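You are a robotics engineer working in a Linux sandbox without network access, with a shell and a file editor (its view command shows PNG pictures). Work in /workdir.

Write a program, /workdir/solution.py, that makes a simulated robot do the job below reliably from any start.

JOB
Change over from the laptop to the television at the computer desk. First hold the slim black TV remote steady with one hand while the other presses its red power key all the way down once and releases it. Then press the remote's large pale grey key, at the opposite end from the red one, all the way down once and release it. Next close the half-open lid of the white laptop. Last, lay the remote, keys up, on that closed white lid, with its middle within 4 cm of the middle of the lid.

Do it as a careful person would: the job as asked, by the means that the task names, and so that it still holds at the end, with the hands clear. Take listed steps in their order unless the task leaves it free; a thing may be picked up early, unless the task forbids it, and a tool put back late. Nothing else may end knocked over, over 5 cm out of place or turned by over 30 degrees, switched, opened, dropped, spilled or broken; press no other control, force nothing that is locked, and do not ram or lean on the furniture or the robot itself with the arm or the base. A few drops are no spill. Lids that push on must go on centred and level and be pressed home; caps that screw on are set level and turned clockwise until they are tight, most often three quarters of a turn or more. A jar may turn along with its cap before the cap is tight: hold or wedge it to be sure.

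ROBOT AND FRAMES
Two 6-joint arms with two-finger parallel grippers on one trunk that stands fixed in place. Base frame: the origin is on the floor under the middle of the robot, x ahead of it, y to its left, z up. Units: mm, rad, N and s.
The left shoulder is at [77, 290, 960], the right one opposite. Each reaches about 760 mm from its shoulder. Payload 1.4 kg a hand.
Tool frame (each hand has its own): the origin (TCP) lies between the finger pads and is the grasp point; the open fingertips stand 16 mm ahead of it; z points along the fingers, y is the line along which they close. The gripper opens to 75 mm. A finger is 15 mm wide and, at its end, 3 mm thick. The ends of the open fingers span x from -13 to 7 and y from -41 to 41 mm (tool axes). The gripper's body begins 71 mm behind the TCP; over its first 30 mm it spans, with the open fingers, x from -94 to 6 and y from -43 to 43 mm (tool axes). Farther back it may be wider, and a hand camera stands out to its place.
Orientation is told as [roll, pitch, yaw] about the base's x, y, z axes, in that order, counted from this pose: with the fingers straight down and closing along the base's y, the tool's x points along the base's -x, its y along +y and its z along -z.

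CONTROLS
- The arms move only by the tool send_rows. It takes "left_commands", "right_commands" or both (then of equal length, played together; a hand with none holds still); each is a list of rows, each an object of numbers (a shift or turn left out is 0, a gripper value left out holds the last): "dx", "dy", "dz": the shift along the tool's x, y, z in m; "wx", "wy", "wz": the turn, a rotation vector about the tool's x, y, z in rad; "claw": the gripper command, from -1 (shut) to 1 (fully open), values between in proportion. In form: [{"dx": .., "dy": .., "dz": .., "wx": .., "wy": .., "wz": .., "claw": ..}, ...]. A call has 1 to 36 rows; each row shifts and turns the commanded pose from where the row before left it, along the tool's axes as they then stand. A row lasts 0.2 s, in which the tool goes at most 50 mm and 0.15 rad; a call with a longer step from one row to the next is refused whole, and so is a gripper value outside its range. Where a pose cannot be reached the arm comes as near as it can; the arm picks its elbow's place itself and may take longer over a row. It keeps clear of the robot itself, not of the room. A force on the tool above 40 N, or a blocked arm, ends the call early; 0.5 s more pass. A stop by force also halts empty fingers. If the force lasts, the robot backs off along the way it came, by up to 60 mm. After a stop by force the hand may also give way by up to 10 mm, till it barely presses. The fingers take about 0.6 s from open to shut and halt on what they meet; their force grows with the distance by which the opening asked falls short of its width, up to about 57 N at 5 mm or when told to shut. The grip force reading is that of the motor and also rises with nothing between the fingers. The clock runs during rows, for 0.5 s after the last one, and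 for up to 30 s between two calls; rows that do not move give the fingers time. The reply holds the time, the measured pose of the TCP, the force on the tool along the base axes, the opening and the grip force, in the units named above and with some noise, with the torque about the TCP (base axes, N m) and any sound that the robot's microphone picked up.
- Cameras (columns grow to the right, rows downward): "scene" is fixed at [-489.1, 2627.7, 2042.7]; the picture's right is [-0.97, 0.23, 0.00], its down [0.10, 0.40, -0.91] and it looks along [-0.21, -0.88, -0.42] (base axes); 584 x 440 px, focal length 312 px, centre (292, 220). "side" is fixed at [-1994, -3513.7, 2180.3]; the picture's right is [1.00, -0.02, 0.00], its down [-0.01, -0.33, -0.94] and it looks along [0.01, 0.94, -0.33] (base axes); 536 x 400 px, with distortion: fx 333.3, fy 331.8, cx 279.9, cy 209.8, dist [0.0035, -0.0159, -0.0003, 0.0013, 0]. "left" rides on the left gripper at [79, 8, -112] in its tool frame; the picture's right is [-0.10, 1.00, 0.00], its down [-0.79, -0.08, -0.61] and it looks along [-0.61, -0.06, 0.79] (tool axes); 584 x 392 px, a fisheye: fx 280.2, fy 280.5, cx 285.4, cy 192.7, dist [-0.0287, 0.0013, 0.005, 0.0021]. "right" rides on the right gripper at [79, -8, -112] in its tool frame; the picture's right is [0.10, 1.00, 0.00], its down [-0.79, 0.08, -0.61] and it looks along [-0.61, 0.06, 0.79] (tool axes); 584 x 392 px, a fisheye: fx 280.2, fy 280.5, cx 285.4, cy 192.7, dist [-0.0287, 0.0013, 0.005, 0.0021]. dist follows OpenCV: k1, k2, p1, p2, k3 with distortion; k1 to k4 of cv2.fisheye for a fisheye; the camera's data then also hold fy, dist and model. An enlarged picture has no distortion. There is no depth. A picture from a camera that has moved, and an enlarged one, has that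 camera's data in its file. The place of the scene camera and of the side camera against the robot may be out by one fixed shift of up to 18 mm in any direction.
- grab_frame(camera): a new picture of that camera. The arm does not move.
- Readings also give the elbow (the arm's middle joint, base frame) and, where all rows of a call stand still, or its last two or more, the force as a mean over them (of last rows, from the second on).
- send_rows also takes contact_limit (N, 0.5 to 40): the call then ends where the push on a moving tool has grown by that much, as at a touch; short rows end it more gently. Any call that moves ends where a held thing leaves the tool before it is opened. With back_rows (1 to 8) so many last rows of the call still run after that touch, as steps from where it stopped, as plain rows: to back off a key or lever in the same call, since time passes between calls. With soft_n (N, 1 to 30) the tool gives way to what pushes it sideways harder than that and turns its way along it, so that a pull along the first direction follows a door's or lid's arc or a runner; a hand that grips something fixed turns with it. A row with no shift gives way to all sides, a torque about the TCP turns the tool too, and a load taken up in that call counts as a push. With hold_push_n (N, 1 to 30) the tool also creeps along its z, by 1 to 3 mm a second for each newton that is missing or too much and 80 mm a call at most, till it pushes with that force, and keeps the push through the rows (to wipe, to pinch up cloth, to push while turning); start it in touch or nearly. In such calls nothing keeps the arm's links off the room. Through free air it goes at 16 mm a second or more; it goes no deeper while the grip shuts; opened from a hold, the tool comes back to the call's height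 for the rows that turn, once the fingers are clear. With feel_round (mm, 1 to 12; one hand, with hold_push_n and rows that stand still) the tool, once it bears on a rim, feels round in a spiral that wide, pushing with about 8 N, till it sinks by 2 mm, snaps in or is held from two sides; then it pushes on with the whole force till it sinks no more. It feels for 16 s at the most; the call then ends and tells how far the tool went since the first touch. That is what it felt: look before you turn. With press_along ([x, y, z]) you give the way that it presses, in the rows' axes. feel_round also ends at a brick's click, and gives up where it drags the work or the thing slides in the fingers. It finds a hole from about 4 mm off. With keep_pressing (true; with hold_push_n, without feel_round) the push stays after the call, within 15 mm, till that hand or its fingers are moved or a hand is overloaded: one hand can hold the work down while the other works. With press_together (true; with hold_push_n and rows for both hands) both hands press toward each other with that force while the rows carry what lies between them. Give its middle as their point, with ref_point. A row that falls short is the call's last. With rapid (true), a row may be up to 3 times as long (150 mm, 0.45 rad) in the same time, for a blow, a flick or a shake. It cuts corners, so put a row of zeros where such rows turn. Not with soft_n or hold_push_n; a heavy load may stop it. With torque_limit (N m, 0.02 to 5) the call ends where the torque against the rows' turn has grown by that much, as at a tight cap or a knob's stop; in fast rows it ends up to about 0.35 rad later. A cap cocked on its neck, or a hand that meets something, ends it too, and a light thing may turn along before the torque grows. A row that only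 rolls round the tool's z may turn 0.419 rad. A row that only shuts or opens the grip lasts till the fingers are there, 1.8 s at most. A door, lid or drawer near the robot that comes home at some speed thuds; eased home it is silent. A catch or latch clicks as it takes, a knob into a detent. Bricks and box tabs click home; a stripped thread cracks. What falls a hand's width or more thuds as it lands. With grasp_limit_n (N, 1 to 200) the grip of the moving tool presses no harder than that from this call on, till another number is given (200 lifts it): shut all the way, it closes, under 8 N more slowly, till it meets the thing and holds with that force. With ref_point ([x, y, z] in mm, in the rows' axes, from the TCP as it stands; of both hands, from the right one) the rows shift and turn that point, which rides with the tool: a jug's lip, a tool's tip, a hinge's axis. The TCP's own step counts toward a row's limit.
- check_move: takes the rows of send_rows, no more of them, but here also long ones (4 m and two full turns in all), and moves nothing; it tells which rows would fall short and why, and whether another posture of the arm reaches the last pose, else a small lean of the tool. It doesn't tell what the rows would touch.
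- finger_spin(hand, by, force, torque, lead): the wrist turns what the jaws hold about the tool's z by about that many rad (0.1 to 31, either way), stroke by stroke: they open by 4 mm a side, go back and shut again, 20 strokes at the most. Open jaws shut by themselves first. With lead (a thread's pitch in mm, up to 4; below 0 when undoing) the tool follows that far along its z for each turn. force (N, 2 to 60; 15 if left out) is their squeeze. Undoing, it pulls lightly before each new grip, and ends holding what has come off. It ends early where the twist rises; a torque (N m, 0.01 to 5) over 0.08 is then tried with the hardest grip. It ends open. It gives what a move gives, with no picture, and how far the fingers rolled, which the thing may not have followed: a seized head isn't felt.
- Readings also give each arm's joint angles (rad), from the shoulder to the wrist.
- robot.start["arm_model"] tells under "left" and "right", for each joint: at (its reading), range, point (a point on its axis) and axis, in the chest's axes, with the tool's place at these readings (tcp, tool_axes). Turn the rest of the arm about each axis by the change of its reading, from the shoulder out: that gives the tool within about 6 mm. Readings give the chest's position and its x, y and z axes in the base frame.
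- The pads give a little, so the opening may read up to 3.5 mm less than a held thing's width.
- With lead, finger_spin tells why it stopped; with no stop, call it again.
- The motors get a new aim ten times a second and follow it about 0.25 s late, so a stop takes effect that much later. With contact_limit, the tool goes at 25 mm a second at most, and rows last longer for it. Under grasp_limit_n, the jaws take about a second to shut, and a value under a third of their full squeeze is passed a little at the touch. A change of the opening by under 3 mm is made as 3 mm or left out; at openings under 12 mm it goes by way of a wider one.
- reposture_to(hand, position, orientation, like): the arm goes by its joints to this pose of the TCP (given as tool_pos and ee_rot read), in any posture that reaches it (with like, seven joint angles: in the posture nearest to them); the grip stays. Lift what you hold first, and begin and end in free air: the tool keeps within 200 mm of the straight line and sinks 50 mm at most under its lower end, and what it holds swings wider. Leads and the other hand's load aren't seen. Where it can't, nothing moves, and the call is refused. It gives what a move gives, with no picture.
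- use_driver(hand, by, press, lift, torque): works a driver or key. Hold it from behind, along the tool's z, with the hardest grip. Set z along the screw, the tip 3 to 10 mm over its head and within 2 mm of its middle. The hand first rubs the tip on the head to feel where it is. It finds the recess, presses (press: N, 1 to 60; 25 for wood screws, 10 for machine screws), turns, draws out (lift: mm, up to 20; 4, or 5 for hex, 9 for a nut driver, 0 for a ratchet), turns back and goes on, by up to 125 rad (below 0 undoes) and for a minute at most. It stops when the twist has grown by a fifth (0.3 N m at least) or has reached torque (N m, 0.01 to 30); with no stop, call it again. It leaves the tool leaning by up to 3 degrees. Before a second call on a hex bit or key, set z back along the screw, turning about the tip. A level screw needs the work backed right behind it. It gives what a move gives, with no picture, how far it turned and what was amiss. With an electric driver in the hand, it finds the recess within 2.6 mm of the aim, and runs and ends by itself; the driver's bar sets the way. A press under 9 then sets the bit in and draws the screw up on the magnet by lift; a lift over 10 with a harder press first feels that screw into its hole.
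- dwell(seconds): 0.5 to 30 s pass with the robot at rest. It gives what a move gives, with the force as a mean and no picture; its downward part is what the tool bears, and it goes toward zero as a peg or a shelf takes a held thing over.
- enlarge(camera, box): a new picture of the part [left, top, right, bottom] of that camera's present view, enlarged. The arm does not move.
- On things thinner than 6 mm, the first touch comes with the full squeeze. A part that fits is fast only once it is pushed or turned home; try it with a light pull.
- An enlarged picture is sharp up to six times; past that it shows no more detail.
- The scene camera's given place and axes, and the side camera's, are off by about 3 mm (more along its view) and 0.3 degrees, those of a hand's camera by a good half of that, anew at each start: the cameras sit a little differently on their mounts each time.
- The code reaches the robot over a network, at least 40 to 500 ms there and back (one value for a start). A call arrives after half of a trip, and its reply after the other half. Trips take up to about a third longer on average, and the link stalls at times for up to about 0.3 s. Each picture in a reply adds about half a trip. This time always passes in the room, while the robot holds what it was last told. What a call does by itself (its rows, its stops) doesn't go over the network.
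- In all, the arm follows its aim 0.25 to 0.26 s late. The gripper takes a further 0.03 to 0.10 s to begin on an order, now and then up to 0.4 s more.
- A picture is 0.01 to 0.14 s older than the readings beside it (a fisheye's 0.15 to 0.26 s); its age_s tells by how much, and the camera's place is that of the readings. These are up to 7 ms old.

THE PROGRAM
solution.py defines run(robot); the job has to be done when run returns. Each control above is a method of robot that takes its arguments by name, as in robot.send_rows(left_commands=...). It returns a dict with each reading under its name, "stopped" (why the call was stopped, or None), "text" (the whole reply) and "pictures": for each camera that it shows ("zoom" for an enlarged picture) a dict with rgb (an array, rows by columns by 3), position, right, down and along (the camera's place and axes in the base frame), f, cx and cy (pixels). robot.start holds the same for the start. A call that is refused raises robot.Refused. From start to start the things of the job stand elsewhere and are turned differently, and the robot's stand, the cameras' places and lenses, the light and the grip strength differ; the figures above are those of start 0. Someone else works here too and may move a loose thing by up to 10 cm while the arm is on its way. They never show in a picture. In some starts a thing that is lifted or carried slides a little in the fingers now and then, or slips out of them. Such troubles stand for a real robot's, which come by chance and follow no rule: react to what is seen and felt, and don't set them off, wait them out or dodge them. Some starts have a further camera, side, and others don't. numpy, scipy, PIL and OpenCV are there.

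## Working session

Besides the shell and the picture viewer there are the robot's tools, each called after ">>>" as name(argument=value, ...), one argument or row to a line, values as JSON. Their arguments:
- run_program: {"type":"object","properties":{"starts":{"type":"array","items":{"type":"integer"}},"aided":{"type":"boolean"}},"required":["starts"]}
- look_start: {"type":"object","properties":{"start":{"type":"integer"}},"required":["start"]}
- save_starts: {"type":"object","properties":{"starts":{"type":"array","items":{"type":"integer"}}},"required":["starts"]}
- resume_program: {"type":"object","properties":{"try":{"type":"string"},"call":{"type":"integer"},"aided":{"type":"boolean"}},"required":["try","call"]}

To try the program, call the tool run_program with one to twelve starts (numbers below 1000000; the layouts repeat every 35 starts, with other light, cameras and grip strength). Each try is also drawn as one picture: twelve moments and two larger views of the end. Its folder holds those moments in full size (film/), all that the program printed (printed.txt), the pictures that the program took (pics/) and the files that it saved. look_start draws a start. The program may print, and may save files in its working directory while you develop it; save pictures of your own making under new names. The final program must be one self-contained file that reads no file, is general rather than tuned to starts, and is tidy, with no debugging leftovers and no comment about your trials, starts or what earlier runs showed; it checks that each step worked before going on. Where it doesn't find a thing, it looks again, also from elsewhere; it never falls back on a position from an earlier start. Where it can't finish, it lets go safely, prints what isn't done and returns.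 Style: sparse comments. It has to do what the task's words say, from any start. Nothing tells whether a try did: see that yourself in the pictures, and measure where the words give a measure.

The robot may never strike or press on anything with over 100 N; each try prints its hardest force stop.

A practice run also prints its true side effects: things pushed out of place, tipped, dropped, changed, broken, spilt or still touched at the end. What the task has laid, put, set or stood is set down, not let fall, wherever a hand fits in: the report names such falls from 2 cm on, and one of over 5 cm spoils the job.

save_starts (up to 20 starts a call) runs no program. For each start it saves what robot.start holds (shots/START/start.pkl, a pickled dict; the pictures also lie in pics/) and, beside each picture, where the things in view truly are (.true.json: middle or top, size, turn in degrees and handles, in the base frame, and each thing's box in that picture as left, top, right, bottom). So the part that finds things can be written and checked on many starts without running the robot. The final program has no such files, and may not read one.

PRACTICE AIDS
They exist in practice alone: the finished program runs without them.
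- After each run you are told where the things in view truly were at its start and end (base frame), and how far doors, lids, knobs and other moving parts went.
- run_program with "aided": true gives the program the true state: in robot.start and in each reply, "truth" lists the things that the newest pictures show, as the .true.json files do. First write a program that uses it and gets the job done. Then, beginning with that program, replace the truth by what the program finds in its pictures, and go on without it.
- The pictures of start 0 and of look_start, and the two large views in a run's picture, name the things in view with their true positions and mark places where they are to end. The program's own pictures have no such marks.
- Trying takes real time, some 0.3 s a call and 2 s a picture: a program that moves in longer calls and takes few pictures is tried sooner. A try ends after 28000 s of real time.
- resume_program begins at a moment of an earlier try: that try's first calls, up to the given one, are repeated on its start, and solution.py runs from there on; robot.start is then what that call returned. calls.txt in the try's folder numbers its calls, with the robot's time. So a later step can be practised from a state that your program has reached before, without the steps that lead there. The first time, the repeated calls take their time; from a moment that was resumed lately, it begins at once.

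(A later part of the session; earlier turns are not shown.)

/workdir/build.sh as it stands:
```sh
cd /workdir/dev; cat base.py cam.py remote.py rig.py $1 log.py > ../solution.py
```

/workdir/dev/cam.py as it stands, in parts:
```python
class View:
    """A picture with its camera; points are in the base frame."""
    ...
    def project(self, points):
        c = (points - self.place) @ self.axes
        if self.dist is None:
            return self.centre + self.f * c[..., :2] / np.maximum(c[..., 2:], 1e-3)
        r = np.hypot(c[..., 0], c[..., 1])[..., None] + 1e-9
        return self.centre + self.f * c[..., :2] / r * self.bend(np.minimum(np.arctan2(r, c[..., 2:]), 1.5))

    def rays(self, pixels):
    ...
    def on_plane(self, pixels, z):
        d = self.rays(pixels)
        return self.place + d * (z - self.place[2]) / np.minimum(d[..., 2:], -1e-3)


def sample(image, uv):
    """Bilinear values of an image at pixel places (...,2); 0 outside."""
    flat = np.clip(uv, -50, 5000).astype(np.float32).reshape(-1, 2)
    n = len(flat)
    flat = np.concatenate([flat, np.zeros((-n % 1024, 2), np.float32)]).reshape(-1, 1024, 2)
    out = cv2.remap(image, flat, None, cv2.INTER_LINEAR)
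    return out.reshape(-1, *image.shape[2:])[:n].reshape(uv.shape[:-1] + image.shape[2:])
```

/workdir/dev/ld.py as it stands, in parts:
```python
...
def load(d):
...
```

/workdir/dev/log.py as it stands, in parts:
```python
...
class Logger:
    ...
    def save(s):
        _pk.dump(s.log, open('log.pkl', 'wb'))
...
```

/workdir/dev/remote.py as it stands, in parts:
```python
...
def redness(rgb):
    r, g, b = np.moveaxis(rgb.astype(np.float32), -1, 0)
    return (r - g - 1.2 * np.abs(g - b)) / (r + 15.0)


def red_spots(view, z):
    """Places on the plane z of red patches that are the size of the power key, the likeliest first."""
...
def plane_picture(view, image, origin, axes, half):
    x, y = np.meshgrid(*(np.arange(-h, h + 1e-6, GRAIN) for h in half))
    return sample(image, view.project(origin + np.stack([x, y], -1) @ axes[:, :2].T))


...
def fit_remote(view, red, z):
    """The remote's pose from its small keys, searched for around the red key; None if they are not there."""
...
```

```bash
cd /workdir; cat dev/remote.py dev/rig.py dev/e5.py dev/log.py; ls runs/010_start19 runs/010_start19/pics
```

```text
# The remote's frame: origin in the middle of its top face, x from the red key to the grey one, z up.
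RED_KEY, GREY_KEY = np.array([-56.0, 0.0, 3.2]), np.array([55.0, 0.0, 3.2])
SMALL_KEYS = np.array([(12.0 * i - 1.2, 11.0 * j, 0.0) for i in range(-3, 4) for j in (-1, 0, 1)])
GRAIN = 0.5


def redness(rgb):
    r, g, b = np.moveaxis(rgb.astype(np.float32), -1, 0)
    return (r - g - 1.2 * np.abs(g - b)) / (r + 15.0)


def red_spots(view, z):
    """Places on the plane z of red patches that are the size of the power key, the likeliest first."""
    n, labels, stats, centres = cv2.connectedComponentsWithStats((redness(view.rgb) > 0.27).astype(np.uint8))
    grey = view.rgb.mean(-1).astype(np.float32)
    ring = np.array([(math.cos(a), math.sin(a), 0) for a in np.arange(0, 6.28, 0.4)]) * 13.0
    spots = []
    for i in range(1, n):
        if stats[i, 4] < 4 or view.rays(centres[i])[2] > -0.2:
            continue
        p, px, py = view.on_plane(centres[i] + np.array([[0, 0], [1, 0], [0, 1]]), z)
        area = stats[i, 4] * np.linalg.norm(np.cross(px - p, py - p))
        if 25 < area < 420:
            around = np.median(sample(grey, view.project(p + ring))) / view.rgb[labels == i][:, 0].mean()
            spots.append((around + 0.2 * abs(math.log(area / 130)), p))
    return [p for cost, p in sorted(spots, key=lambda s: s[0]) if cost < 0.95]


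def plane_picture(view, image, origin, axes, half):
    x, y = np.meshgrid(*(np.arange(-h, h + 1e-6, GRAIN) for h in half))
    return sample(image, view.project(origin + np.stack([x, y], -1) @ axes[:, :2].T))


def dot_likeness(flat):
    r = np.hypot(*np.meshgrid(*[np.arange(-10, 11) * GRAIN] * 2))
    dot = np.clip(3.7 - r, 0, 1) - 0.3 * np.exp(-(r - 3.9) ** 2)
    flat = cv2.GaussianBlur(flat, (0, 0), 0.8) + 1e-3 * (np.indices(flat.shape).sum(0) % 2).astype(np.float32)
    return cv2.matchTemplate(cv2.copyMakeBorder(flat, *[10] * 4, cv2.BORDER_REPLICATE),
                             dot.astype(np.float32), cv2.TM_CCOEFF_NORMED)


def solve_pose(view, model, pixels, origin, axes, z):
    def pose(v):
        return origin + v[:3], rot(v[3:] / 100) @ axes

    def misfit(v):
        p, R = pose(v)
        scale = np.linalg.norm(p - view.place) / view.f[0]
        err = (view.project(p + model @ R.T) - pixels).ravel() * scale / 0.15
        return np.r_[err, R[:2, 2] / 0.08, (p[2] - z) / 30.0]

    fit = least_squares(misfit, np.zeros(6), loss='soft_l1', max_nfev=40)
    return (*pose(fit.x), np.linalg.norm(fit.fun[:-3].reshape(-1, 2), axis=1) * 0.15)


def fit_remote(view, red, z):
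    """The remote's pose from its small keys, searched for around the red key; None if they are not there."""
    light = np.log(view.rgb.mean(-1) + 4.0).astype(np.float32)
    like = np.clip(dot_likeness(plane_picture(view, light, red, np.eye(3), (125, 125))), 0, 0.75)
    like = cv2.dilate(like, np.ones((3, 3), np.uint8))
    grid = np.stack(np.meshgrid(np.radians(np.arange(0, 360, 1.5)), np.arange(0.8, 1.26, 0.025), (-0.12, 0, 0.12),
                                (-2.0, 0, 2.0), (-2.0, 0, 2.0)), -1).reshape(-1, 5).astype(np.float32)
    az, stretch, shear, dx, dy = grid.T[..., None]
    rel = (SMALL_KEYS - RED_KEY).astype(np.float32)
    a, b = stretch * rel[:, 0] + shear * rel[:, 1] + dx, np.sqrt(stretch) * rel[:, 1] + dy
    xy = np.stack([a * np.cos(az) - b * np.sin(az), a * np.sin(az) + b * np.cos(az)], -1)
    best = sample(like, (xy + 125) / GRAIN).sum(-1).argmax()
    axes = rot([0, 0, grid[best, 0]])
    pixels = view.project(red + np.c_[xy[best], np.zeros(len(rel))])
    origin, axes, _ = solve_pose(view, SMALL_KEYS, pixels, red - axes @ RED_KEY, axes, z)
    for reach in (8, 5, 4):
        top = origin + axes[:, 2] * SMALL_KEYS[0, 2]
        like = dot_likeness(plane_picture(view, light, top, axes, (50, 25)))
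        model, found = [], []
        for key in SMALL_KEYS:
            i, j = np.round((key[:2] + (50, 25)) / GRAIN).astype(int) - reach
            patch = like[j:j + 2 * reach + 1, i:i + 2 * reach + 1]
            v, u = np.unravel_index(patch.argmax(), patch.shape)
            if patch[v, u] > 0.45 and 0 < min(u, v) and max(u, v) < 2 * reach:
                lines = patch[v, u - 1:u + 2], patch[v - 1:v + 2, u]
                peak = np.array([i + u, j + v]) + [0.5 * (w[0] - w[2]) / (w[0] - 2 * w[1] + w[2] - 1e-9) for w in lines]
                model.append(key)
                found.append(top + axes[:, :2] @ (peak * GRAIN - (50, 25)))
        if len(model) < 9:
            return None
        origin, axes, miss = solve_pose(view, np.array(model), view.project(np.array(found)), origin, axes, z)
    on_red = sample(redness(view.rgb), view.project(origin + axes @ RED_KEY))
    if (miss < 0.6).sum() < 9 or on_red < 0.2 or axes[2, 2] < 0.95 or abs(origin[2] - z) > 60:
        return None
    return origin, axes, int((miss < 0.6).sum()), np.median(miss)


class Unfinished(Exception):
    pass


def joints(hand, p, R):
    return arm_ik(hand, p, R)[0]


def other(hand):
    return 'left' if hand == 'right' else 'right'


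class Rig:
    """Both arms, moved in true coordinates: the read joints plus offsets learnt from looks at the remote."""

    def __init__(self, robot):
        self.robot, self.reading = robot, robot.start
        self.state = np.zeros(15)
        self.cover = np.diag(np.r_[np.tile(OFFSET_SPREAD, 2), 1e3, 1e3, 3.0] ** 2)
        self.slack = {hand: np.zeros(6) for hand in SIDE}
        self.boxes = {'trunk': (np.array([0, 0, 480.0]), np.eye(3), np.array([105, 340, 480.0])),
                      'neck': (np.array([0, 0, 1300.0]), np.eye(3), np.array([70, 70, 400.0])),
                      'desk': (np.array([0, 0, 0.0]), np.eye(3), np.array([2e3, 2e3, DESK + 2]))}
        self.rng = np.random.default_rng(0)
        self.heard = ''

    def offsets(self, hand):
        return self.state[:6] if hand == 'left' else self.state[6:12]

    def read_joints(self, hand, reading=None):
        reading = reading or self.reading
        return joints(hand, np.array(reading[hand + '_tool_pos']), rpy_matrix(reading[hand + '_ee_rot']))

    def pose(self, hand):
        return arm_fk(hand, self.read_joints(hand) + self.offsets(hand))

    def gap(self, hand):
        return self.reading[hand + '_finger_gap']

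    def send(self, hand, rows, **options):
        for i in range(0, len(rows), 36):
            self.reading = self.robot.send_rows(**{hand + '_commands': rows[i:i + 36]}, **options)
            if self.reading['stopped']:
                return False
        return True

    def follow(self, hand, path, step=35.0, turn=0.12, extra=0.0, **options):
        """Runs through true joint angles; each joint's aim leads by its friction's play."""
        now = self.read_joints(hand)
        aim, lead, rows = now + self.slack[hand], self.slack[hand], []
        for q in np.atleast_2d(path) - self.offsets(hand):
            moving = np.abs(q - now) > 0.2 * PLAY
            lead, now = np.where(moving, PLAY * np.sign(q - now), lead), np.where(moving, q, now)
            rows += rows_between(*arm_fk(hand, aim), *arm_fk(hand, now + lead + extra), step, turn)
            aim = now + lead + extra
        done = self.send(hand, rows + [{}], **options)
        self.slack[hand] = aim - self.read_joints(hand) if done else np.zeros(6)
        return done

    def line(self, hand, p, R, step=20.0):
        p0, R0 = self.pose(hand)
        w = rotvec(R0.T @ R)
        n = max(1, math.ceil(np.linalg.norm(p - p0) / step), math.ceil(np.linalg.norm(w) / 0.08))
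        t = np.arange(1, n + 1)[:, None] / n
        return joints(hand, p0 + t * (p - p0), R0 @ rot(t * w))

    def move(self, hand, p, R, within=4.0, step=20.0):
        """Straight to a pose; gives the distance that is left."""
        for _ in range(4):
            done = self.follow(hand, self.line(hand, p, R, step))
            miss = np.linalg.norm(self.pose(hand)[0] - p)
            if miss < within or miss > 15 or not done:
                break
        return miss

    def clearance(self, hand, p, R, gap, skip=(), partner=None):
        """Free room (mm) round the arm at tool poses; nearness to a joint's limit counts as little room."""
        centres, radii, margin = arm_balls(hand, p, R, gap)
        room = np.where(margin > 0, 15 + 250 * margin, -100.0)
        for name, box in self.boxes.items():
            if name not in skip:
                n = -3 if name == 'trunk' else None
                room = np.minimum(room, (box_distance(centres[..., :n, :], box) - radii[:n]).min(-1))
        if 'arm' not in skip:
            theirs, their_radii, _ = arm_balls(other(hand), *(partner or self.pose(other(hand))), self.gap(other(hand)))
            apart = cdist(centres.reshape(-1, 3), theirs) - their_radii
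            room = np.minimum(room, (apart.min(-1).reshape(centres.shape[:-1]) - radii).min(-1))
        return room

    def travel(self, hand, p, R):
        """To a pose through free air, round the known things."""
        start, goal = self.read_joints(hand) + self.offsets(hand), joints(hand, p, R)
        gap, high = self.gap(hand), joints(hand, *REST[hand])
        ends = self.clearance(hand, *arm_fk(hand, np.array([start, goal])), gap)
        t = np.linspace(0, 1, 13)[1:, None]

        def spare(routes):
            q = (routes[:, :-1, None] + t * np.diff(routes, axis=1)[:, :, None]).reshape(len(routes), -1, 6)
            P, A = arm_fk(hand, q)
            away = [np.linalg.norm(P - end, axis=-1) for end in (self.pose(hand)[0], p)]
            need = np.minimum(np.minimum(ends[0] - 4 + 0.1 * away[0], ends[1] - 4 + 0.1 * away[1]), 35.0)
            return (self.clearance(hand, P, A, gap) - need).min(-1)

        best = np.array([start, (start + goal) / 2, goal])
        room = spare(best[None])[0]
        for trial in range(12):
            if room >= 0:
                break
            lift = self.rng.uniform(0, 1, (40, 2, 1))
            mix = np.sort(self.rng.uniform(0, 1, (40, 2, 1)), axis=1)
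            via = (start + mix * (goal - start)) * (1 - lift) + lift * high + self.rng.normal(0, 0.03 * trial, (40, 2, 6))
            routes = np.concatenate([np.tile(start, (40, 1, 1)), np.clip(via, LOW + 0.1, HIGH - 0.1),
                                     np.tile(goal, (40, 1, 1))], 1)
            rooms = spare(routes)
            i = np.argmax(np.minimum(rooms, 0) * 100 - np.abs(np.diff(routes, axis=1)).max(2).sum(1))
            if rooms[i] > room:
                best, room = routes[i], rooms[i]
        if room < -12:
            raise Unfinished('there is no free way for the %s arm' % hand)
        path = []
        for a, b in zip(best[:-1], best[1:]):
            far = np.linalg.norm(np.diff(arm_fk(hand, np.array([a, b]))[0], axis=0))
            path += list(np.linspace(a, b, 2 + int(max(np.abs(b - a).sum() / 0.13, far / 28)))[1:])
        if not self.follow(hand, np.array(path), 45.0, 0.14) or np.linalg.norm(self.pose(hand)[0] - p) > 30:
            raise Unfinished('the %s arm was stopped on its way' % hand)

    def fingers(self, hand, gap, **options):
        self.send(hand, [{'claw': float(np.clip(gap / 37.5 - 1, -1, 1))}, {}], **options)
        return self.gap(hand)

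    def corrected(self, hand, view, q):
        """The view with its camera where it truly was, for the read joints q."""
        (p0, R0), (p1, R1) = arm_fk(hand, q), arm_fk(hand, q + self.offsets(hand))
        view = copy.copy(view)
        view.place, view.axes = p1 + R1 @ R0.T @ (view.place - p0), R1 @ R0.T @ view.axes
        return view

    def look(self, hand):
        return self.corrected(hand, View(self.robot.grab_frame(camera=hand)['pictures'][hand]), self.read_joints(hand))

    def zoom(self, hand, points):
        """An enlarged view of the given places."""
        pic = self.robot.start['pictures'][hand]
        height, width = np.shape(pic['rgb'])[:2]
        view = View(pic)
        (p0, R0), (p1, R1) = arm_fk(hand, self.read_joints(hand, self.robot.start)), self.pose(hand)
        view.place, view.axes = p1 + R1 @ R0.T @ (view.place - p0), R1 @ R0.T @ view.axes
        uv = np.clip(view.project(np.asarray(points)), 0, (width, height))
        half = int(np.clip(np.ptp(uv, axis=0).max() / 2, 45, height // 2))
        u, v = np.clip((uv.min(0) + uv.max(0)) / 2, half, (width - half, height - half)).astype(int).tolist()
        reply = self.robot.enlarge(camera=hand, box=[u - half, v - half, u + half, v + half])
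        return self.corrected(hand, View(reply['pictures']['zoom']), self.read_joints(hand))

    def remote_pose(self):
        return np.r_[self.state[12:14], self.remote_z], rot([0, 0, self.state[14]])

    def learn(self, hand, view, origin, axes):
        """Kalman step on the joint offsets and the remote's place; tells whether the remote has moved."""
        q = self.read_joints(hand) + self.offsets(hand)
        p, R = arm_fk(hand, q)
        P, A = arm_fk(hand, q + 1e-5 * np.eye(6))
        spin = rotvec(A @ R.T) / 1e-5
        H = np.zeros((6, 15))
        H[:, slice(0, 6) if hand == 'left' else slice(6, 12)] = -np.r_[((P - p) / 1e-5 + np.cross(spin, origin - p)).T, spin.T]
        H[0, 12] = H[1, 13] = H[5, 14] = 1
        sight = view.place - origin
        slant = 0.006 + 0.002 / max(np.hypot(*unit(sight)[:2]), 0.15)
        shift = 1.2 + np.linalg.norm(sight) / 250
        noise = np.diag(np.array([shift, shift, shift, slant, slant, 0.006]) ** 2)
        moved = False
        for _ in range(2):
            place, turned = self.remote_pose()
            miss = np.r_[origin - place, rotvec(axes @ turned.T)]
            S = H @ self.cover @ H.T + noise
            if miss @ np.linalg.solve(S, miss) < 30 and abs(miss[5]) < 0.3:
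                self.state += self.cover @ H.T @ np.linalg.solve(S, miss)
                self.cover -= self.cover @ H.T @ np.linalg.solve(S, H @ self.cover)
                break
            moved = True
            self.expect_remote(origin, math.atan2(axes[1, 0], axes[0, 0]), self.remote_z)
        return moved

    def expect_remote(self, place, heading, z):
        self.state[12:], self.remote_z = (place[0], place[1], heading), z
        self.cover[12:, :] = self.cover[:, 12:] = 0
        self.cover[12:, 12:] = np.diag([300.0 ** 2, 300.0 ** 2, 1.0])

    def see_remote(self, hand, near=None, reach=100.0):
        """The remote's pose as this hand sees it now, and whether it has moved; None if it is not in sight."""
        centre = self.remote_pose()[0] if near is None else near
        view = self.zoom(hand, centre + reach * np.array([(1, 0, 0), (-1, 0, 0), (0, 1, 0), (0, -1, 0)]))
        for red in red_spots(view, self.remote_z + 2)[:3]:
            fit = fit_remote(view, red, self.remote_z)
            if fit:
                p0, R0 = self.pose(hand)
                moved = self.learn(hand, view, fit[0], fit[1])
                p1, R1 = self.pose(hand)
                return p1 + R1 @ R0.T @ (fit[0] - p0), R1 @ R0.T @ fit[1], moved
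        return None
def truth_world(rig):
    T={t['name']:t for t in rig.robot.start['truth']}
    l=T['white laptop'];lid=T['white laptop lid']
    Rl=rot([0,0,np.radians(l['yaw'])]);rig.boxes['base']=(np.array(l['centre']),Rl,np.array([156,102.5,5]))
    pv=np.array(lid['pivot']);hd=np.array(lid['handles'][0]);e=unit(hd-pv);ax=Rl[:,0]
    rig.boxes['lid']=((pv+hd)/2,np.c_[ax,e,np.cross(ax,e)],np.array([156,103,4]))
    if 'clear sports bottle' in T: b=T['clear sports bottle']['centre'][:2]
    else:
        b=T['badge press']['centre'];b=[738+b[0]+4030,-192+b[1]+210]
    rig.boxes['bottle']=(np.r_[b,874],np.eye(3),np.array([36,36,132]))
    return T
def run(robot):
    np.set_printoptions(precision=1,suppress=True,linewidth=200)
    rig=Rig(robot);T=truth_world(rig)
    rem=np.array(T['tv remote']['centre']);az=np.radians(T['tv remote']['yaw']-90)
    rig.expect_remote(rem,az,760.)
    def st(tag,s):
        print(tag,'seen',s and (s[0],round(np.degrees(np.arctan2(s[1][1,0],s[1][0,0])),1),s[1][:2,2]*57,s[2]),'off',np.degrees(rig.state[:12]))
    def keys(): return [t['now'] for t in rig.reading['truth'] if 'remote' in t['name'] and 'key' in t['name']]
    for h in SIDE:
        rig.fingers(h,0);rig.travel(h,*REST[h])
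    for h in SIDE:
        rig.look(h);st(h,rig.see_remote(h))
    h='right'
    for key,mode in((GREY_KEY,0),(RED_KEY,1)):
        R=tool_axes(0.2,0.2,0.0 if mode else 0.8);tip=np.array([-1,0,6.])
        o,A=rig.remote_pose()
        rig.travel(h,o+A@key+[0,0,70]-R@tip,R)
        for up in (40,15):
            s=rig.see_remote(h);st(h,s);o,A,_=s
            print('miss',rig.move(h,o+A@key+[0,0,up]-R@tip,R,1.5))
        s=rig.see_remote(h);st(h,s);o,A,_=s
        def rep(tag):
            p,Rn=rig.pose(h);r=rig.reading
            print(tag,'tip',(p+Rn@tip-o)@A-key,'F',r[h+'_force'],keys(),r['stopped'],[l for l in r['text'].split('\n') if not l.startswith(('left','right','chest','time','head'))])
        rep('hover')
        if mode==0:
            for up in (8,4,2,0,-2,-4):
                rig.follow(h,rig.line(h,o+A@key+[0,0,up]-R@tip,R));rep(up)
            for k in range(8):
                rig.send(h,[dict(zip(('dx','dy','dz'),map(float,R.T@[0,0,-0.004]))),{}]);rep('push')
        else:
            rig.follow(h,rig.line(h,o+A@key+[0,0,6]-R@tip,R));rep(6)
            for f in (3,6,10):
                rig.send(h,[{}]*12,hold_push_n=f,press_along=[float(x) for x in R.T@[0,0,-1]],keep_pressing=True);rep(f)
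        v=rig.zoom(h,o+A@key+40*np.array([(1,0,0),(-1,0,0),(0,1,0),(0,-1,0)]))
        rig.send(h,[dict(zip(('dx','dy','dz'),map(float,R.T@[0,0,0.015])))]*5+[{}]);rep('up');rig.slack[h]=np.zeros(6)

import pickle as _pk
class Logger:
    def __init__(s, robot):
        s.r = robot; s.Refused = robot.Refused; s.start = robot.start; s.log = []; s.n = 0
        s.add('start', {}, robot.start)
    def add(s, name, kw, r):
        d = {k: v for k, v in r.items() if k != 'pictures'}
        d['pics'] = {c: {k: v for k, v in p.items() if k != 'rgb'} for c, p in (r.get('pictures') or {}).items()}
        s.log.append((name, kw, d))
    def note(s, tag, **kw):
        s.log.append(('note', tag, kw))
    def __getattr__(s, name):
        f = getattr(s.r, name)
        def g(**kw):
            r = f(**kw); s.add(name, kw, r); return r
        return g
    def save(s):
        _pk.dump(s.log, open('log.pkl', 'wb'))
_run = run
def run(robot):
    lg = Logger(robot)
    try:
        _run(lg)
    finally:
        lg.save()
runs/010_start19:
calls.txt
film
film.png
log.pkl
pics
printed.txt
solution.py

runs/010_start19/pics:
000_left.json
000_left.png
000_right.json
000_right.png
000_scene.json
000_scene.png
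000_side.json
000_side.png
007_left.json
007_left.png
008_zoom.json
008_zoom.png
009_right.json
009_right.png
010_zoom.json
010_zoom.png
013_zoom.json
013_zoom.png
```

```bash
cd /workdir; cat mont.py; cat dev/ld.py dev/layouts.py dev/all.py dev/mock.py; python3 -c "
from PIL import Image
import glob
fs=['007_left','009_right','008_zoom','010_zoom','013_zoom']
W=Image.new('RGB',(584*3,392+584))
for i,f in enumerate(fs[:2]): W.paste(Image.open('runs/010_start19/pics/%s.png'%f),(584*i,0))
for i,f in enumerate(fs[2:]): W.paste(Image.open('runs/010_start19/pics/%s.png'%f),(584*i,392))
W.save('tmp/m.png')"
```

```text
import pickle,numpy as np,cv2,sys
for k in range(0,35,6):
    rows=[]
    for i in range(k,min(k+6,35)):
        s=pickle.load(open(f'shots/{i}/start.pkl','rb'))
        ims=[]
        for c in ['right','left']:
            im=s['pictures'][c]['rgb'][:,:,::-1].copy()
            im=cv2.resize(im,(584,392))
            cv2.putText(im,f'{i} {c}',(5,20),0,0.7,(0,255,0),2)
            ims.append(im)
        rows.append(np.hstack(ims))
    while len(rows)<6: rows.append(rows[0]*0)
    cv2.imwrite(f'tmp/m{k}.png',np.hstack([np.vstack(rows[:3]),np.vstack(rows[3:])]))
import pickle,glob,cv2,numpy as np,os
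def load(d):
    if not os.path.isdir(d): d=glob.glob(f'/workdir/runs/{d}*')[0]
    L=pickle.load(open(d+'/log.pkl','rb'))
    F=sorted(glob.glob(d+'/pics/*.png'),key=lambda f:int(os.path.basename(f).split('_')[0]))
    first=[f for f in F if os.path.basename(f).startswith('000_')];F=[f for f in F if f not in first]
    for n,kw,r in L:
        if n=='note': continue
        for c,p in r['pics'].items():
            f=[x for x in first if c in os.path.basename(x)][0] if n=='start' else F.pop(0)
            assert c in os.path.basename(f),(c,f)
            p['file']=f
    return L
def pic(p):
    p=dict(p);p['rgb']=cv2.imread(p['file'])[:,:,::-1].copy();return p
import json,pickle,numpy as np
def truth(i):
    T={}
    for c in ['scene','left','right']:
        for t in json.load(open(f'/workdir/shots/{i%35}/pics/000_{c}.true.json'))['things']: T[t['name']]=t
    return T
def desk(i):
    """pad centre, desk yaw"""
    T=truth(i)
    if i%35 in (1,8,22,26): return np.array([306.,-218]),np.radians(-45)
    if i%35 in (14,16,20,27): return np.array([377.,-289]),np.radians(-45)
    b=T['badge press']['centre']
    return np.array([621+b[0]+4030,-238+b[1]+210.]),0.0
def to_base(i,xy):
    c,a=desk(i);R=np.array([[np.cos(a),-np.sin(a)],[np.sin(a),np.cos(a)]])
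    return c+np.array(xy)@R.T
def to_desk(i,xy):
    c,a=desk(i);R=np.array([[np.cos(a),-np.sin(a)],[np.sin(a),np.cos(a)]])
    return (np.array(xy)-c)@R
for _f in ('base','cam','remote','ld','layouts'): exec(open(f'/workdir/dev/{_f}.py').read())
np.set_printoptions(precision=1,suppress=True,linewidth=200)
import pickle,json,sys,numpy as np
from scipy.spatial.transform import Rotation as Ro
sys.path.insert(0,'/workdir/dev')
import layouts
DOWN=np.diag([-1.,1,-1])
class Mock:
    class Refused(Exception): pass
    def __init__(s,i):
        s.start=pickle.load(open(f'/workdir/shots/{i}/start.pkl','rb'));s.start['truth']=list(layouts.truth(i).values())
        s.P={h:[np.array(s.start[h+'_tool_pos']),Ro.from_euler('xyz',s.start[h+'_ee_rot']).as_matrix()@DOWN,75.] for h in('left','right')}
        s.n=0
    def rep(s):
        r=dict(s.start);r['pictures']={}
        for h,(p,R,g) in s.P.items():
            r[h+'_tool_pos']=list(p);r[h+'_ee_rot']=list(Ro.from_matrix(R@DOWN).as_euler('xyz'));r[h+'_finger_gap']=g
        return r
    def send_rows(s,**kw):
        s.n+=1
        for h in s.P:
            rows=kw.get(h+'_commands') or [];assert len(rows)<=36
            for w in rows:
                d=np.array([w.get(k,0) for k in('dx','dy','dz')])*1000;a=np.array([w.get(k,0) for k in('wx','wy','wz')])
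                assert np.linalg.norm(d)<=50 and np.linalg.norm(a)<=.15
                s.P[h][0]=s.P[h][0]+s.P[h][1]@d;s.P[h][1]=s.P[h][1]@Ro.from_rotvec(a).as_matrix()
                if 'claw' in w: s.P[h][2]=(w['claw']+1)*37.5
        return s.rep()
    def __getattr__(s,n): return lambda *a,**k:s.rep()
```

View /workdir/tmp/m.png

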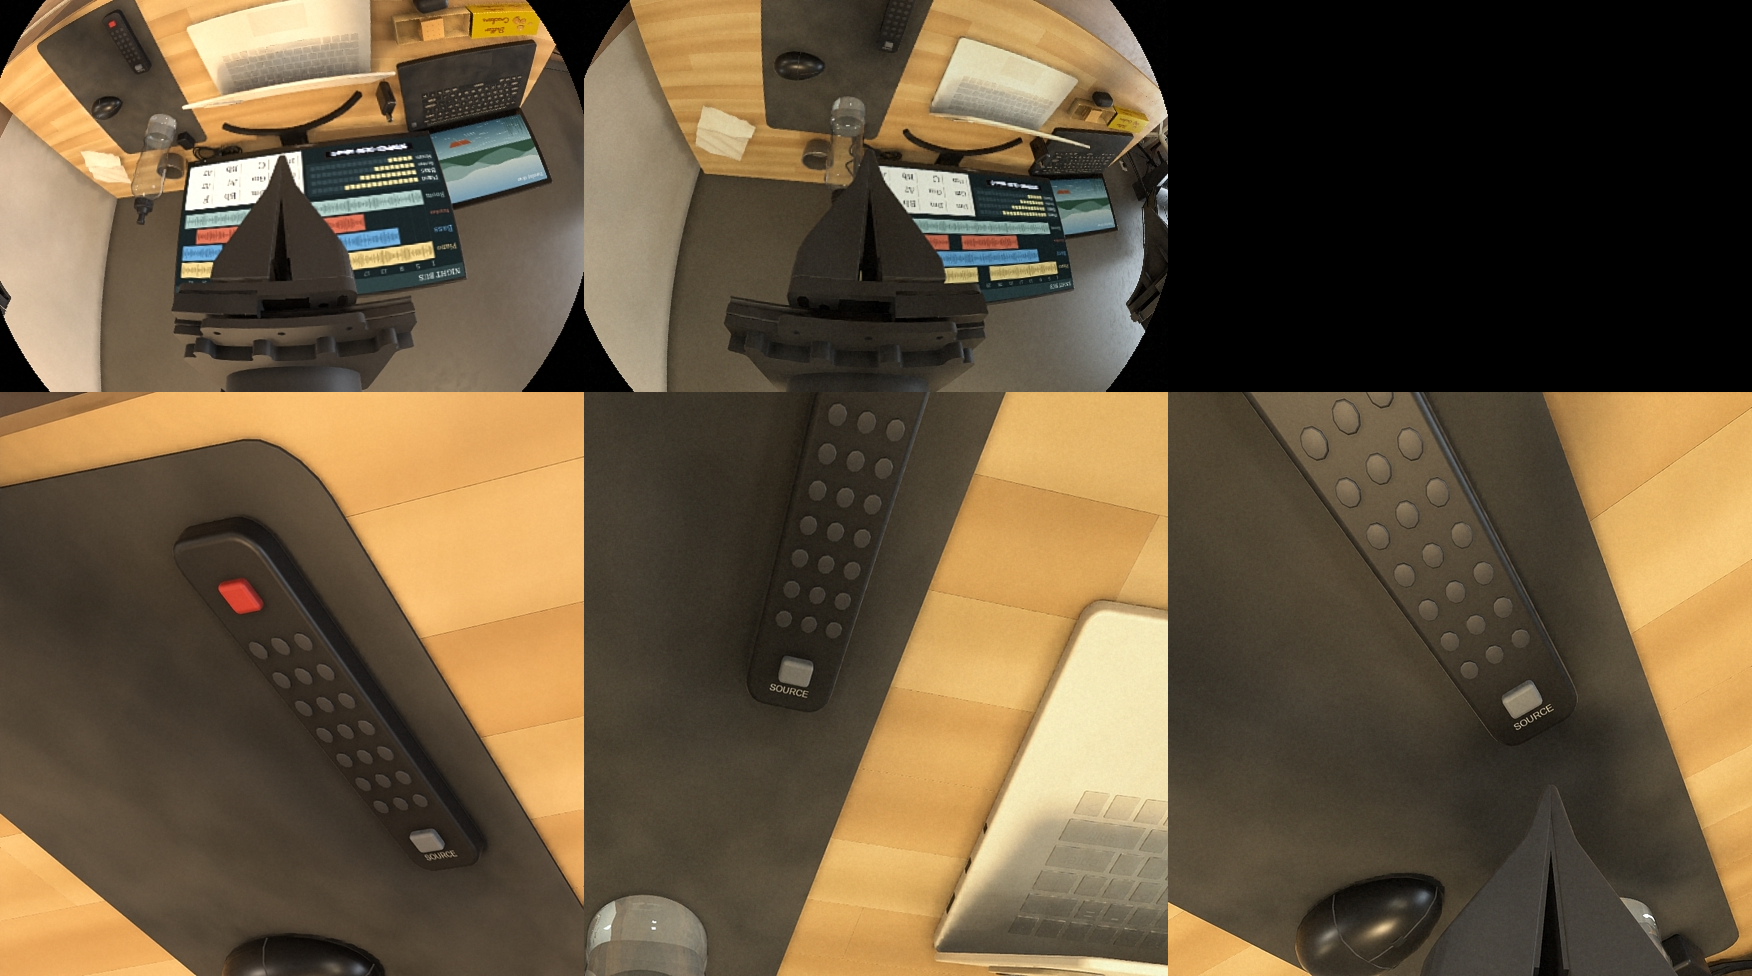

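```bash
cd /workdir; cat study.py; cat runs/010_start19/printed.txt | head -30; cat shots/19/pics/000_right.true.json | python3 -c "
import json,sys
for t in json.load(sys.stdin)['things']: print(t)"
```

```text
exec(open('dev/base.py').read());exec(open('dev/layouts.py').read())
import itertools,sys
np.set_printoptions(precision=0,suppress=True,linewidth=200)
def box_d(P,c,A,h):
    q=np.abs((P-c)@A)-h
    return np.linalg.norm(np.maximum(q,0),axis=-1)+np.minimum(q.max(-1),0)
def world(i):
    T=truth(i);l=T['white laptop'];lid=T['white laptop lid']
    Rl=rot([0,0,np.radians(l['yaw'])]);B=[(np.array(l['centre']),Rl,np.array([156,102.5,5]))]
    pv=np.array(lid['pivot']);hd=np.array(lid['handles'][0]);e=unit(hd-pv);ax=Rl[:,0]
    B.append(((pv+hd)/2,np.c_[ax,e,np.cross(ax,e)],np.array([156,103,4])))
    c,a=desk(i);Rd=rot([0,0,a])
    B.append((np.r_[to_base(i,[9,-62]),760],Rd,np.array([30,50,18])))
    B.append((np.r_[to_base(i,[117,46]),874],Rd,np.array([36,36,132])))
    return B
def clear(B,C,r):
    d=np.min([box_d(C,*b) for b in B],0)-r
    return d.min(-1),(C[...,18:,2]-r[18:]-742).min(-1),(C[...,2:18,2]-r[2:18]-742).min(-1)
PR=[(a,t,ro) for a in np.radians(np.arange(-110,31,20)) for t in np.radians([10,20,30,38,45,52]) for ro in np.radians(np.arange(-120,121,30)) ]
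RP=np.array([tool_axes(*x) for x in PR])
def best(i,B,c,az):
    u=np.array([np.cos(az),np.sin(az),0])
    H=[(s,t) for s in (25,40,55) for t in (-35,-25,-15,0,15,30)]
    Rh=np.array([tool_axes(az,-np.radians(t)) for s,t in H]);ph=np.array([np.r_[c,748]+s*u for s,t in H])-Rh[:,:,2]*10
    Ch,rh,mh=arm_balls('right',ph,Rh,70);ch,dh,_=clear(B,Ch,rh)
    Ch,rh,mh=arm_balls('right',ph,Rh,40)
    sh=np.minimum(np.minimum(ch,mh*200),dh*1.5)
    key=np.r_[c,763]-56*u
    pp=key-RP[:,:,2]*6
    Cp,rp,mp=arm_balls('left',pp,RP,0);cp,dp,df=clear(B,Cp,rp)
    camv=pp+RP@np.array([79,8,-112.])-key;el=np.degrees(np.arcsin(camv[:,2]/np.linalg.norm(camv,axis=1)))
    sp=np.minimum(np.minimum(np.minimum(cp,mp*200),dp),(el-10)*1.5)
    ih=np.where(sh>0)[0];ip=np.argsort(-sp)[:40];ip=ip[sp[ip]>0]
    if not len(ih) or not len(ip): return (-99,)
    D=np.linalg.norm(Ch[ih][:,None,:,None]-Cp[ip][None,:,None],axis=-1)-rh[:,None]-rp
    D=D.min((2,3));S=np.minimum(np.minimum(sh[ih][:,None],sp[ip][None]),D)
    a,b=np.unravel_index(S.argmax(),S.shape)
    return (round(S[a,b]),H[ih[a]],np.degrees(PR[ip[b]]),np.array([ch[ih[a]],mh[ih[a]]*100,cp[ip[b]],mp[ip[b]]*100,dp[ip[b]],el[ip[b]],D[a,b]]))
for i in range(35):
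    B=world(i);r=truth(i)['tv remote']
    b0=best(i,B,np.array(r['centre'][:2]),np.radians(r['yaw']-90))
    res=[]
    c,a=desk(i)
    for dx in (-170,-140,-100):
        for dy in (-30,10,50,90):
            for az in (-130,-110,-90,-70,-50,-30):
                if dx-75*abs(np.cos(np.radians(az)-a))<-230: continue
                b=best(i,B,to_base(i,[dx,dy]),np.radians(az));res.append((b[0],(dx,dy,az),b[1:]))
    res.sort(key=lambda x:-x[0])
    print(i,'inplace',b0[0],'| moved',*res[0][:2],*res[0][2],flush=True)
left seen (array([403.5, -93.1, 759.7]), np.float64(-2.6), array([0., 0.]), False) off [-0.  -0.2 -0.4 -0.7  0.1 -0.1  0.   0.   0.   0.   0.   0. ]
right seen None off [-0.  -0.2 -0.4 -0.7  0.1 -0.1  0.   0.   0.   0.   0.   0. ]
right seen None off [-0.  -0.2 -0.4 -0.7  0.1 -0.1  0.   0.   0.   0.   0.   0. ]
Traceback (most recent call last):
  File "solution.py", line 543, in run
    _run(lg)
    ~~~~^^^^
  File "solution.py", line 502, in run
    s=rig.see_remote(h);st(h,s);o,A,_=s
                                ^^^^^
TypeError: cannot unpack non-iterable NoneType object
{'name': 'tv remote', 'centre': [399.0, -95.0, 751.0], 'size': [40.0, 150.0, 18.0], 'yaw': 88.0, 'tilt': 0, 'foot_top_z': [742.0, 760.0], 'box': [439, 110, 494, 190]}
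{'name': 'badge press', 'centre': [-4130.0, -160.0, 895.0], 'size': [150.0, 360.0, 230.0], 'yaw': 90.0, 'tilt': 0, 'foot_top_z': [780.0, 1010.0]}
{'name': 'tv remote power key', 'centre': [343.0, -93.0, 760.0], 'handles': [[343.0, -93.0, 763.0]], 'moves': 'slides', 'axis': [0.0, 0.0, -1.0], 'now': -0.0, 'shut_open': [0.0, 2.0], 'box': [477, 126, 485, 135]}
{'name': 'tv remote source key', 'centre': [454.0, -97.0, 760.0], 'handles': [[454.0, -97.0, 763.0]], 'moves': 'slides', 'axis': [0.0, 0.0, -1.0], 'now': -0.0, 'shut_open': [0.0, 2.0], 'box': [453, 179, 460, 185]}
{'name': 'white laptop lid', 'centre': [538.0, 179.0, 823.0], 'handles': [[465.0, 182.0, 896.0]], 'moves': 'turns', 'axis': [-0.03, 1.0, 0.0], 'pivot': [607.0, 186.0, 753.0], 'now': 44.7, 'shut_open': [0.0, 110.0], 'box': [465, 220, 590, 250]}
{'name': 'white laptop', 'centre': [508.0, 183.0, 745.0], 'size': [312.0, 205.0, 10.0], 'yaw': -88.0, 'tilt': 0, 'foot_top_z': [740.0, 750.0], 'box': [465, 161, 569, 236]}
{'name': 'computer mouse', 'centre': [530.0, -250.0, 760.0], 'size': [60.0, 100.0, 36.0], 'yaw': 0.0, 'tilt': 0, 'foot_top_z': [742.0, 778.0]}
{'name': 'earbud case', 'centre': [410.0, 440.0, 760.0], 'size': [60.0, 30.0, 40.0], 'yaw': -70.0, 'tilt': 0, 'foot_top_z': [740.0, 780.0], 'box': [576, 173, 592, 190]}
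{'name': 'cracker', 'centre': [464.0, 450.0, 765.0], 'size': [44.0, 44.0, 8.0], 'yaw': -74.0, 'tilt': 0, 'foot_top_z': [761.0, 769.0], 'box': [570, 190, 584, 205]}
{'name': 'cracker', 'centre': [464.0, 450.0, 757.0], 'size': [44.0, 44.0, 8.0], 'yaw': -76.0, 'tilt': 0, 'foot_top_z': [752.0, 761.0], 'box': [569, 190, 581, 203]}
{'name': 'grey mouse pad', 'centre': [521.0, -188.0, 741.0], 'size': [440.0, 275.0, 2.0], 'yaw': -3.0, 'tilt': 0, 'foot_top_z': [740.0, 742.0], 'box': [313, 73, 500, 270]}
{'name': 'cracker', 'centre': [464.0, 450.0, 748.0], 'size': [44.0, 44.0, 8.0], 'yaw': -78.0, 'tilt': 0, 'foot_top_z': [744.0, 752.0], 'box': [567, 193, 573, 201]}
{'name': 'cracker tray', 'centre': [463.0, 455.0, 752.0], 'size': [150.0, 54.0, 24.0], 'yaw': -78.0, 'tilt': 0, 'foot_top_z': [740.0, 764.0], 'box': [557, 184, 592, 207]}
```

```bash
cd /workdir; python3 - <<'E'
import re
s=open('dev/remote.py').read()
a=s.index('def red_spots');b=s.index('def plane_picture')
s=s[:a]+'''def key_spots(view, z):
    """Pairs (key, place on the plane z) for patches like the red or the grey key, the likeliest first."""
    grey = view.rgb.mean(-1).astype(np.float32)
    wide = 2 * int(np.clip(12 * view.f[0] / abs(view.place[2] - z), 4, 60)) + 1
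    around = cv2.morphologyEx(cv2.GaussianBlur(grey, (0, 0), 1), cv2.MORPH_OPEN, np.ones((wide, wide), np.uint8))
    pale = (grey > 1.6 * around + 25) & (view.rgb.min(-1) > 0.6 * view.rgb.max(-1))
    ring = np.array([(math.cos(a), math.sin(a), 0) for a in np.arange(0, 6.28, 0.4)]) * 13.0
    spots = []
    for key, mask, bias in ((RED_KEY, redness(view.rgb) > 0.27, 0.0), (GREY_KEY, pale, 0.25)):
        n, labels, stats, centres = cv2.connectedComponentsWithStats(mask.astype(np.uint8))
        for i in np.flatnonzero(stats[:, 4] > 3)[1:]:
            p, px, py = view.on_plane(centres[i] + np.array([[0, 0], [1, 0], [0, 1]]), z)
            area = stats[i, 4] * np.linalg.norm(np.cross(px - p, py - p))
            if 25 < area < 420 and view.rays(centres[i])[2] < -0.2 and stats[i, 4] > 0.3 * stats[i, 2] * stats[i, 3]:
                dim = np.percentile(sample(grey, view.project(p + ring)), 60) / view.rgb[labels == i][:, 0].mean()
                spots.append((dim + bias + 0.2 * abs(math.log(area / 130)), key, p))
    return [(key, p) for cost, key, p in sorted(spots, key=lambda s: s[0]) if cost < 0.95]


'''+s[b:]
s=s.replace('''def fit_remote(view, red, z):
    """The remote's pose from its small keys, searched for around the red key; None if they are not there."""''','''def fit_remote(view, anchor, spot, z):
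    """The remote's pose from its small keys, searched for around a large key; None if they are not there."""''')
s=s.replace("plane_picture(view, light, red, np.eye(3)","plane_picture(view, light, spot, np.eye(3)")
s=s.replace("rel = (SMALL_KEYS - RED_KEY)","rel = (SMALL_KEYS - anchor)")
s=s.replace("view.project(red + np.c_","view.project(spot + np.c_").replace("red - axes @ RED_KEY, axes, z)","spot - axes @ anchor, axes, z)")
s=s.replace('''    on_red = sample(redness(view.rgb), view.project(origin + axes @ RED_KEY))
    if (miss < 0.6).sum() < 9 or on_red < 0.2 or''','''    off_spot = np.linalg.norm(view.on_plane(view.project(origin + axes @ anchor), spot[2]) - spot)
    if (miss < 0.6).sum() < 9 or off_spot > 5 or''')
open('dev/remote.py','w').write(s)
s=open('dev/rig.py').read()
s=s.replace('''for red in red_spots(view, self.remote_z + 2)[:3]:
            fit = fit_remote(view, red, self.remote_z)''','''for key, spot in key_spots(view, self.remote_z + 2)[:4]:
            fit = fit_remote(view, key, spot, self.remote_z)''')
open('dev/rig.py','w').write(s)
E
cat > t.py <<'E'
exec(open('dev/all.py').read())
import time
for d in sorted(glob.glob('runs/008*'))+['runs/010_start19']:
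    L=load(d)
    for n,kw,r in L:
        if n=='enlarge':
            v=View(pic(r['pics']['zoom']));t=time.time()
            S=key_spots(v,762);o=[]
            for k,p in S[:4]:
                f=fit_remote(v,k,p,760)
                o.append(('R' if k[0]<0 else 'G',f and (f[0].round(1).tolist(),round(np.degrees(np.arctan2(f[1][1,0],f[1][0,0]))),f[2])))
            print(d[-7:],os.path.basename(r['pics']['zoom']['file'])[:3],len(S),o)
E
python3 t.py | sed 's/np.float64//g'
```

```text
_start0 008 5 [('R', ([457.9, -150.3, 751.5], -36, 21)), ('G', ([457.9, -150.3, 751.5], -36, 21)), ('G', None), ('G', None)]
_start0 011 4 [('R', ([453.5, -149.2, 756.5], -38, 21)), ('G', ([453.5, -149.2, 756.5], -38, 21)), ('G', None), ('G', None)]
_start0 015 3 [('R', ([453.5, -151.0, 753.6], -37, 21)), ('G', None), ('G', ([453.5, -151.0, 753.6], -37, 21))]
_start0 018 5 [('R', ([454.3, -150.9, 758.8], -38, 21)), ('G', ([454.3, -150.9, 758.8], -38, 21)), ('G', None), ('G', None)]
_start0 021 4 [('R', ([453.9, -149.0, 748.8], -37, 21)), ('G', ([453.9, -149.0, 748.8], -37, 21)), ('G', None), ('G', None)]
_start0 026 4 [('R', ([459.7, -161.2, 772.1], -38, 21)), ('G', ([459.7, -161.2, 772.1], -38, 21)), ('G', None), ('G', None)]
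_start0 030 2 [('R', ([463.5, -162.8, 774.8], -38, 21)), ('G', ([463.5, -162.8, 774.8], -38, 21))]
_start0 033 3 [('R', ([463.5, -164.9, 770.9], -38, 21)), ('G', ([463.5, -164.9, 770.9], -38, 21)), ('G', None)]
_start0 036 1 [('G', ([458.7, -164.5, 769.6], -39, 19))]
_start0 038 5 [('R', ([461.2, -164.2, 772.1], -38, 21)), ('G', ([461.2, -164.2, 772.1], -38, 21)), ('G', None), ('G', None)]
start14 007 2 [('R', ([378.5, -206.9, 763.0], -21, 13)), ('G', ([378.5, -206.9, 763.1], -21, 13))]
start14 009 7 [('R', ([381.8, -207.1, 764.2], -21, 21)), ('G', None), ('G', None), ('G', ([381.8, -207.1, 764.2], -21, 21))]
start14 012 2 [('R', ([381.5, -204.8, 765.0], -22, 21)), ('G', ([381.4, -204.8, 765.1], -22, 21))]
start14 014 2 [('R', ([380.7, -209.9, 764.5], -22, 21)), ('G', ([380.7, -209.9, 764.5], -22, 21))]
start14 017 3 [('R', ([383.7, -207.3, 764.9], -21, 21)), ('G', ([383.7, -207.3, 764.9], -21, 21)), ('G', None)]
start14 021 6 [('R', ([373.0, -213.8, 768.6], -22, 21)), ('G', ([373.0, -213.8, 768.6], -22, 21)), ('G', None), ('G', None)]
start14 023 5 [('R', ([371.9, -213.4, 768.3], -22, 21)), ('G', None), ('G', ([371.9, -213.4, 768.3], -22, 21)), ('G', None)]
start14 026 5 [('R', ([374.5, -210.9, 768.2], -22, 21)), ('G', None), ('G', ([374.5, -210.9, 768.2], -22, 21)), ('G', None)]
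start14 028 6 [('R', ([375.6, -211.6, 768.9], -22, 21)), ('G', None), ('G', ([375.6, -211.6, 768.9], -22, 21)), ('G', None)]
start14 030 4 [('R', ([368.7, -216.3, 768.7], -22, 21)), ('G', None), ('G', ([368.7, -216.3, 768.7], -22, 21)), ('G', None)]
start19 008 3 [('R', ([395.4, -97.9, 762.0], 0, 21)), ('G', None), ('G', None)]
start19 011 4 [('G', None), ('R', ([404.2, -100.6, 766.9], -1, 21)), ('G', None), ('G', ([404.2, -100.6, 767.0], -1, 21))]
start19 015 5 [('R', ([399.4, -95.6, 761.8], -1, 21)), ('G', ([399.4, -95.6, 761.8], -1, 21)), ('G', None), ('G', None)]
start19 018 6 [('R', ([400.4, -98.2, 768.9], 0, 21)), ('G', ([400.4, -98.2, 768.9], 0, 21)), ('G', None), ('G', None)]
start19 021 2 [('R', ([396.0, -93.5, 761.0], 0, 19)), ('G', ([396.0, -93.5, 761.0], 0, 19))]
start19 027 2 [('R', ([398.1, -92.1, 760.1], -3, 21)), ('G', ([398.1, -92.1, 760.1], -3, 21))]
start19 030 3 [('R', ([399.7, -91.0, 760.1], -3, 21)), ('G', ([399.7, -91.0, 760.1], -3, 21)), ('G', None)]
start19 034 3 [('R', ([399.3, -96.4, 759.9], -3, 21)), ('G', ([399.3, -96.4, 759.9], -3, 21)), ('G', None)]
start19 037 4 [('R', ([401.6, -93.7, 757.0], -2, 21)), ('G', ([401.6, -93.6, 757.0], -2, 21)), ('G', None), ('G', None)]
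start19 040 11 [('R', ([402.1, -96.3, 759.4], -3, 21)), ('G', None), ('G', ([402.1, -96.3, 759.4], -3, 21)), ('G', None)]
start20 008 5 [('R', ([335.5, -136.4, 761.9], -16, 21)), ('G', None), ('G', ([335.4, -136.5, 762.0], -16, 21)), ('G', None)]
start20 011 2 [('R', ([334.1, -133.5, 760.8], -15, 21)), ('G', ([334.1, -133.5, 760.8], -15, 21))]
start20 013 2 [('R', ([331.3, -128.9, 764.2], -16, 21)), ('G', ([331.3, -128.9, 764.2], -16, 21))]
start20 016 5 [('R', ([336.6, -139.8, 759.2], -16, 21)), ('G', ([336.5, -139.8, 759.2], -16, 21)), ('G', None), ('G', None)]
start20 018 7 [('R', ([334.6, -137.4, 763.8], -16, 21)), ('G', None), ('G', ([334.6, -137.4, 763.8], -16, 21)), ('G', None)]
start20 023 5 [('R', ([323.5, -139.6, 765.5], -16, 21)), ('G', ([323.5, -139.6, 765.5], -16, 21)), ('G', None), ('G', None)]
start20 026 6 [('R', ([327.7, -140.4, 765.6], -14, 21)), ('G', None), ('G', ([327.7, -140.4, 765.6], -14, 21)), ('G', None)]
start20 028 5 [('R', ([326.4, -138.1, 762.8], -15, 21)), ('G', None), ('G', ([326.4, -138.1, 762.8], -15, 21)), ('G', None)]
start20 031 4 [('R', ([327.0, -137.9, 768.7], -14, 21)), ('G', ([327.0, -137.9, 768.7], -14, 21)), ('G', None), ('G', None)]
start20 034 3 [('R', ([324.3, -138.3, 758.5], -16, 21)), ('G', ([324.3, -138.3, 758.5], -16, 21)), ('G', None)]
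start19 008 4 [('R', ([392.4, -89.7, 752.6], -3, 21)), ('G', ([392.4, -89.7, 752.6], -3, 21)), ('G', None), ('G', None)]
start19 010 1 [('G', ([397.5, -111.6, 757.6], -1, 21))]
start19 013 5 [('G', ([395.4, -95.9, 761.1], -1, 19)), ('G', None), ('G', None), ('G', None)]
```

```bash
cd /workdir; python3 - <<'E'
s=open('dev/remote.py').read()
s=s.replace('''    if (miss < 0.6).sum() < 9 or off_spot > 5 or''','''    beside = np.abs(np.array(model)[miss < 0.6, 0] - anchor[0]) < 25
    if len(beside) < 9 or (anchor is GREY_KEY and beside.sum() < 2) or off_spot > 5 or''')
open('dev/remote.py','w').write(s)
E
bash build.sh e5.py
```

```text
(no output)
```

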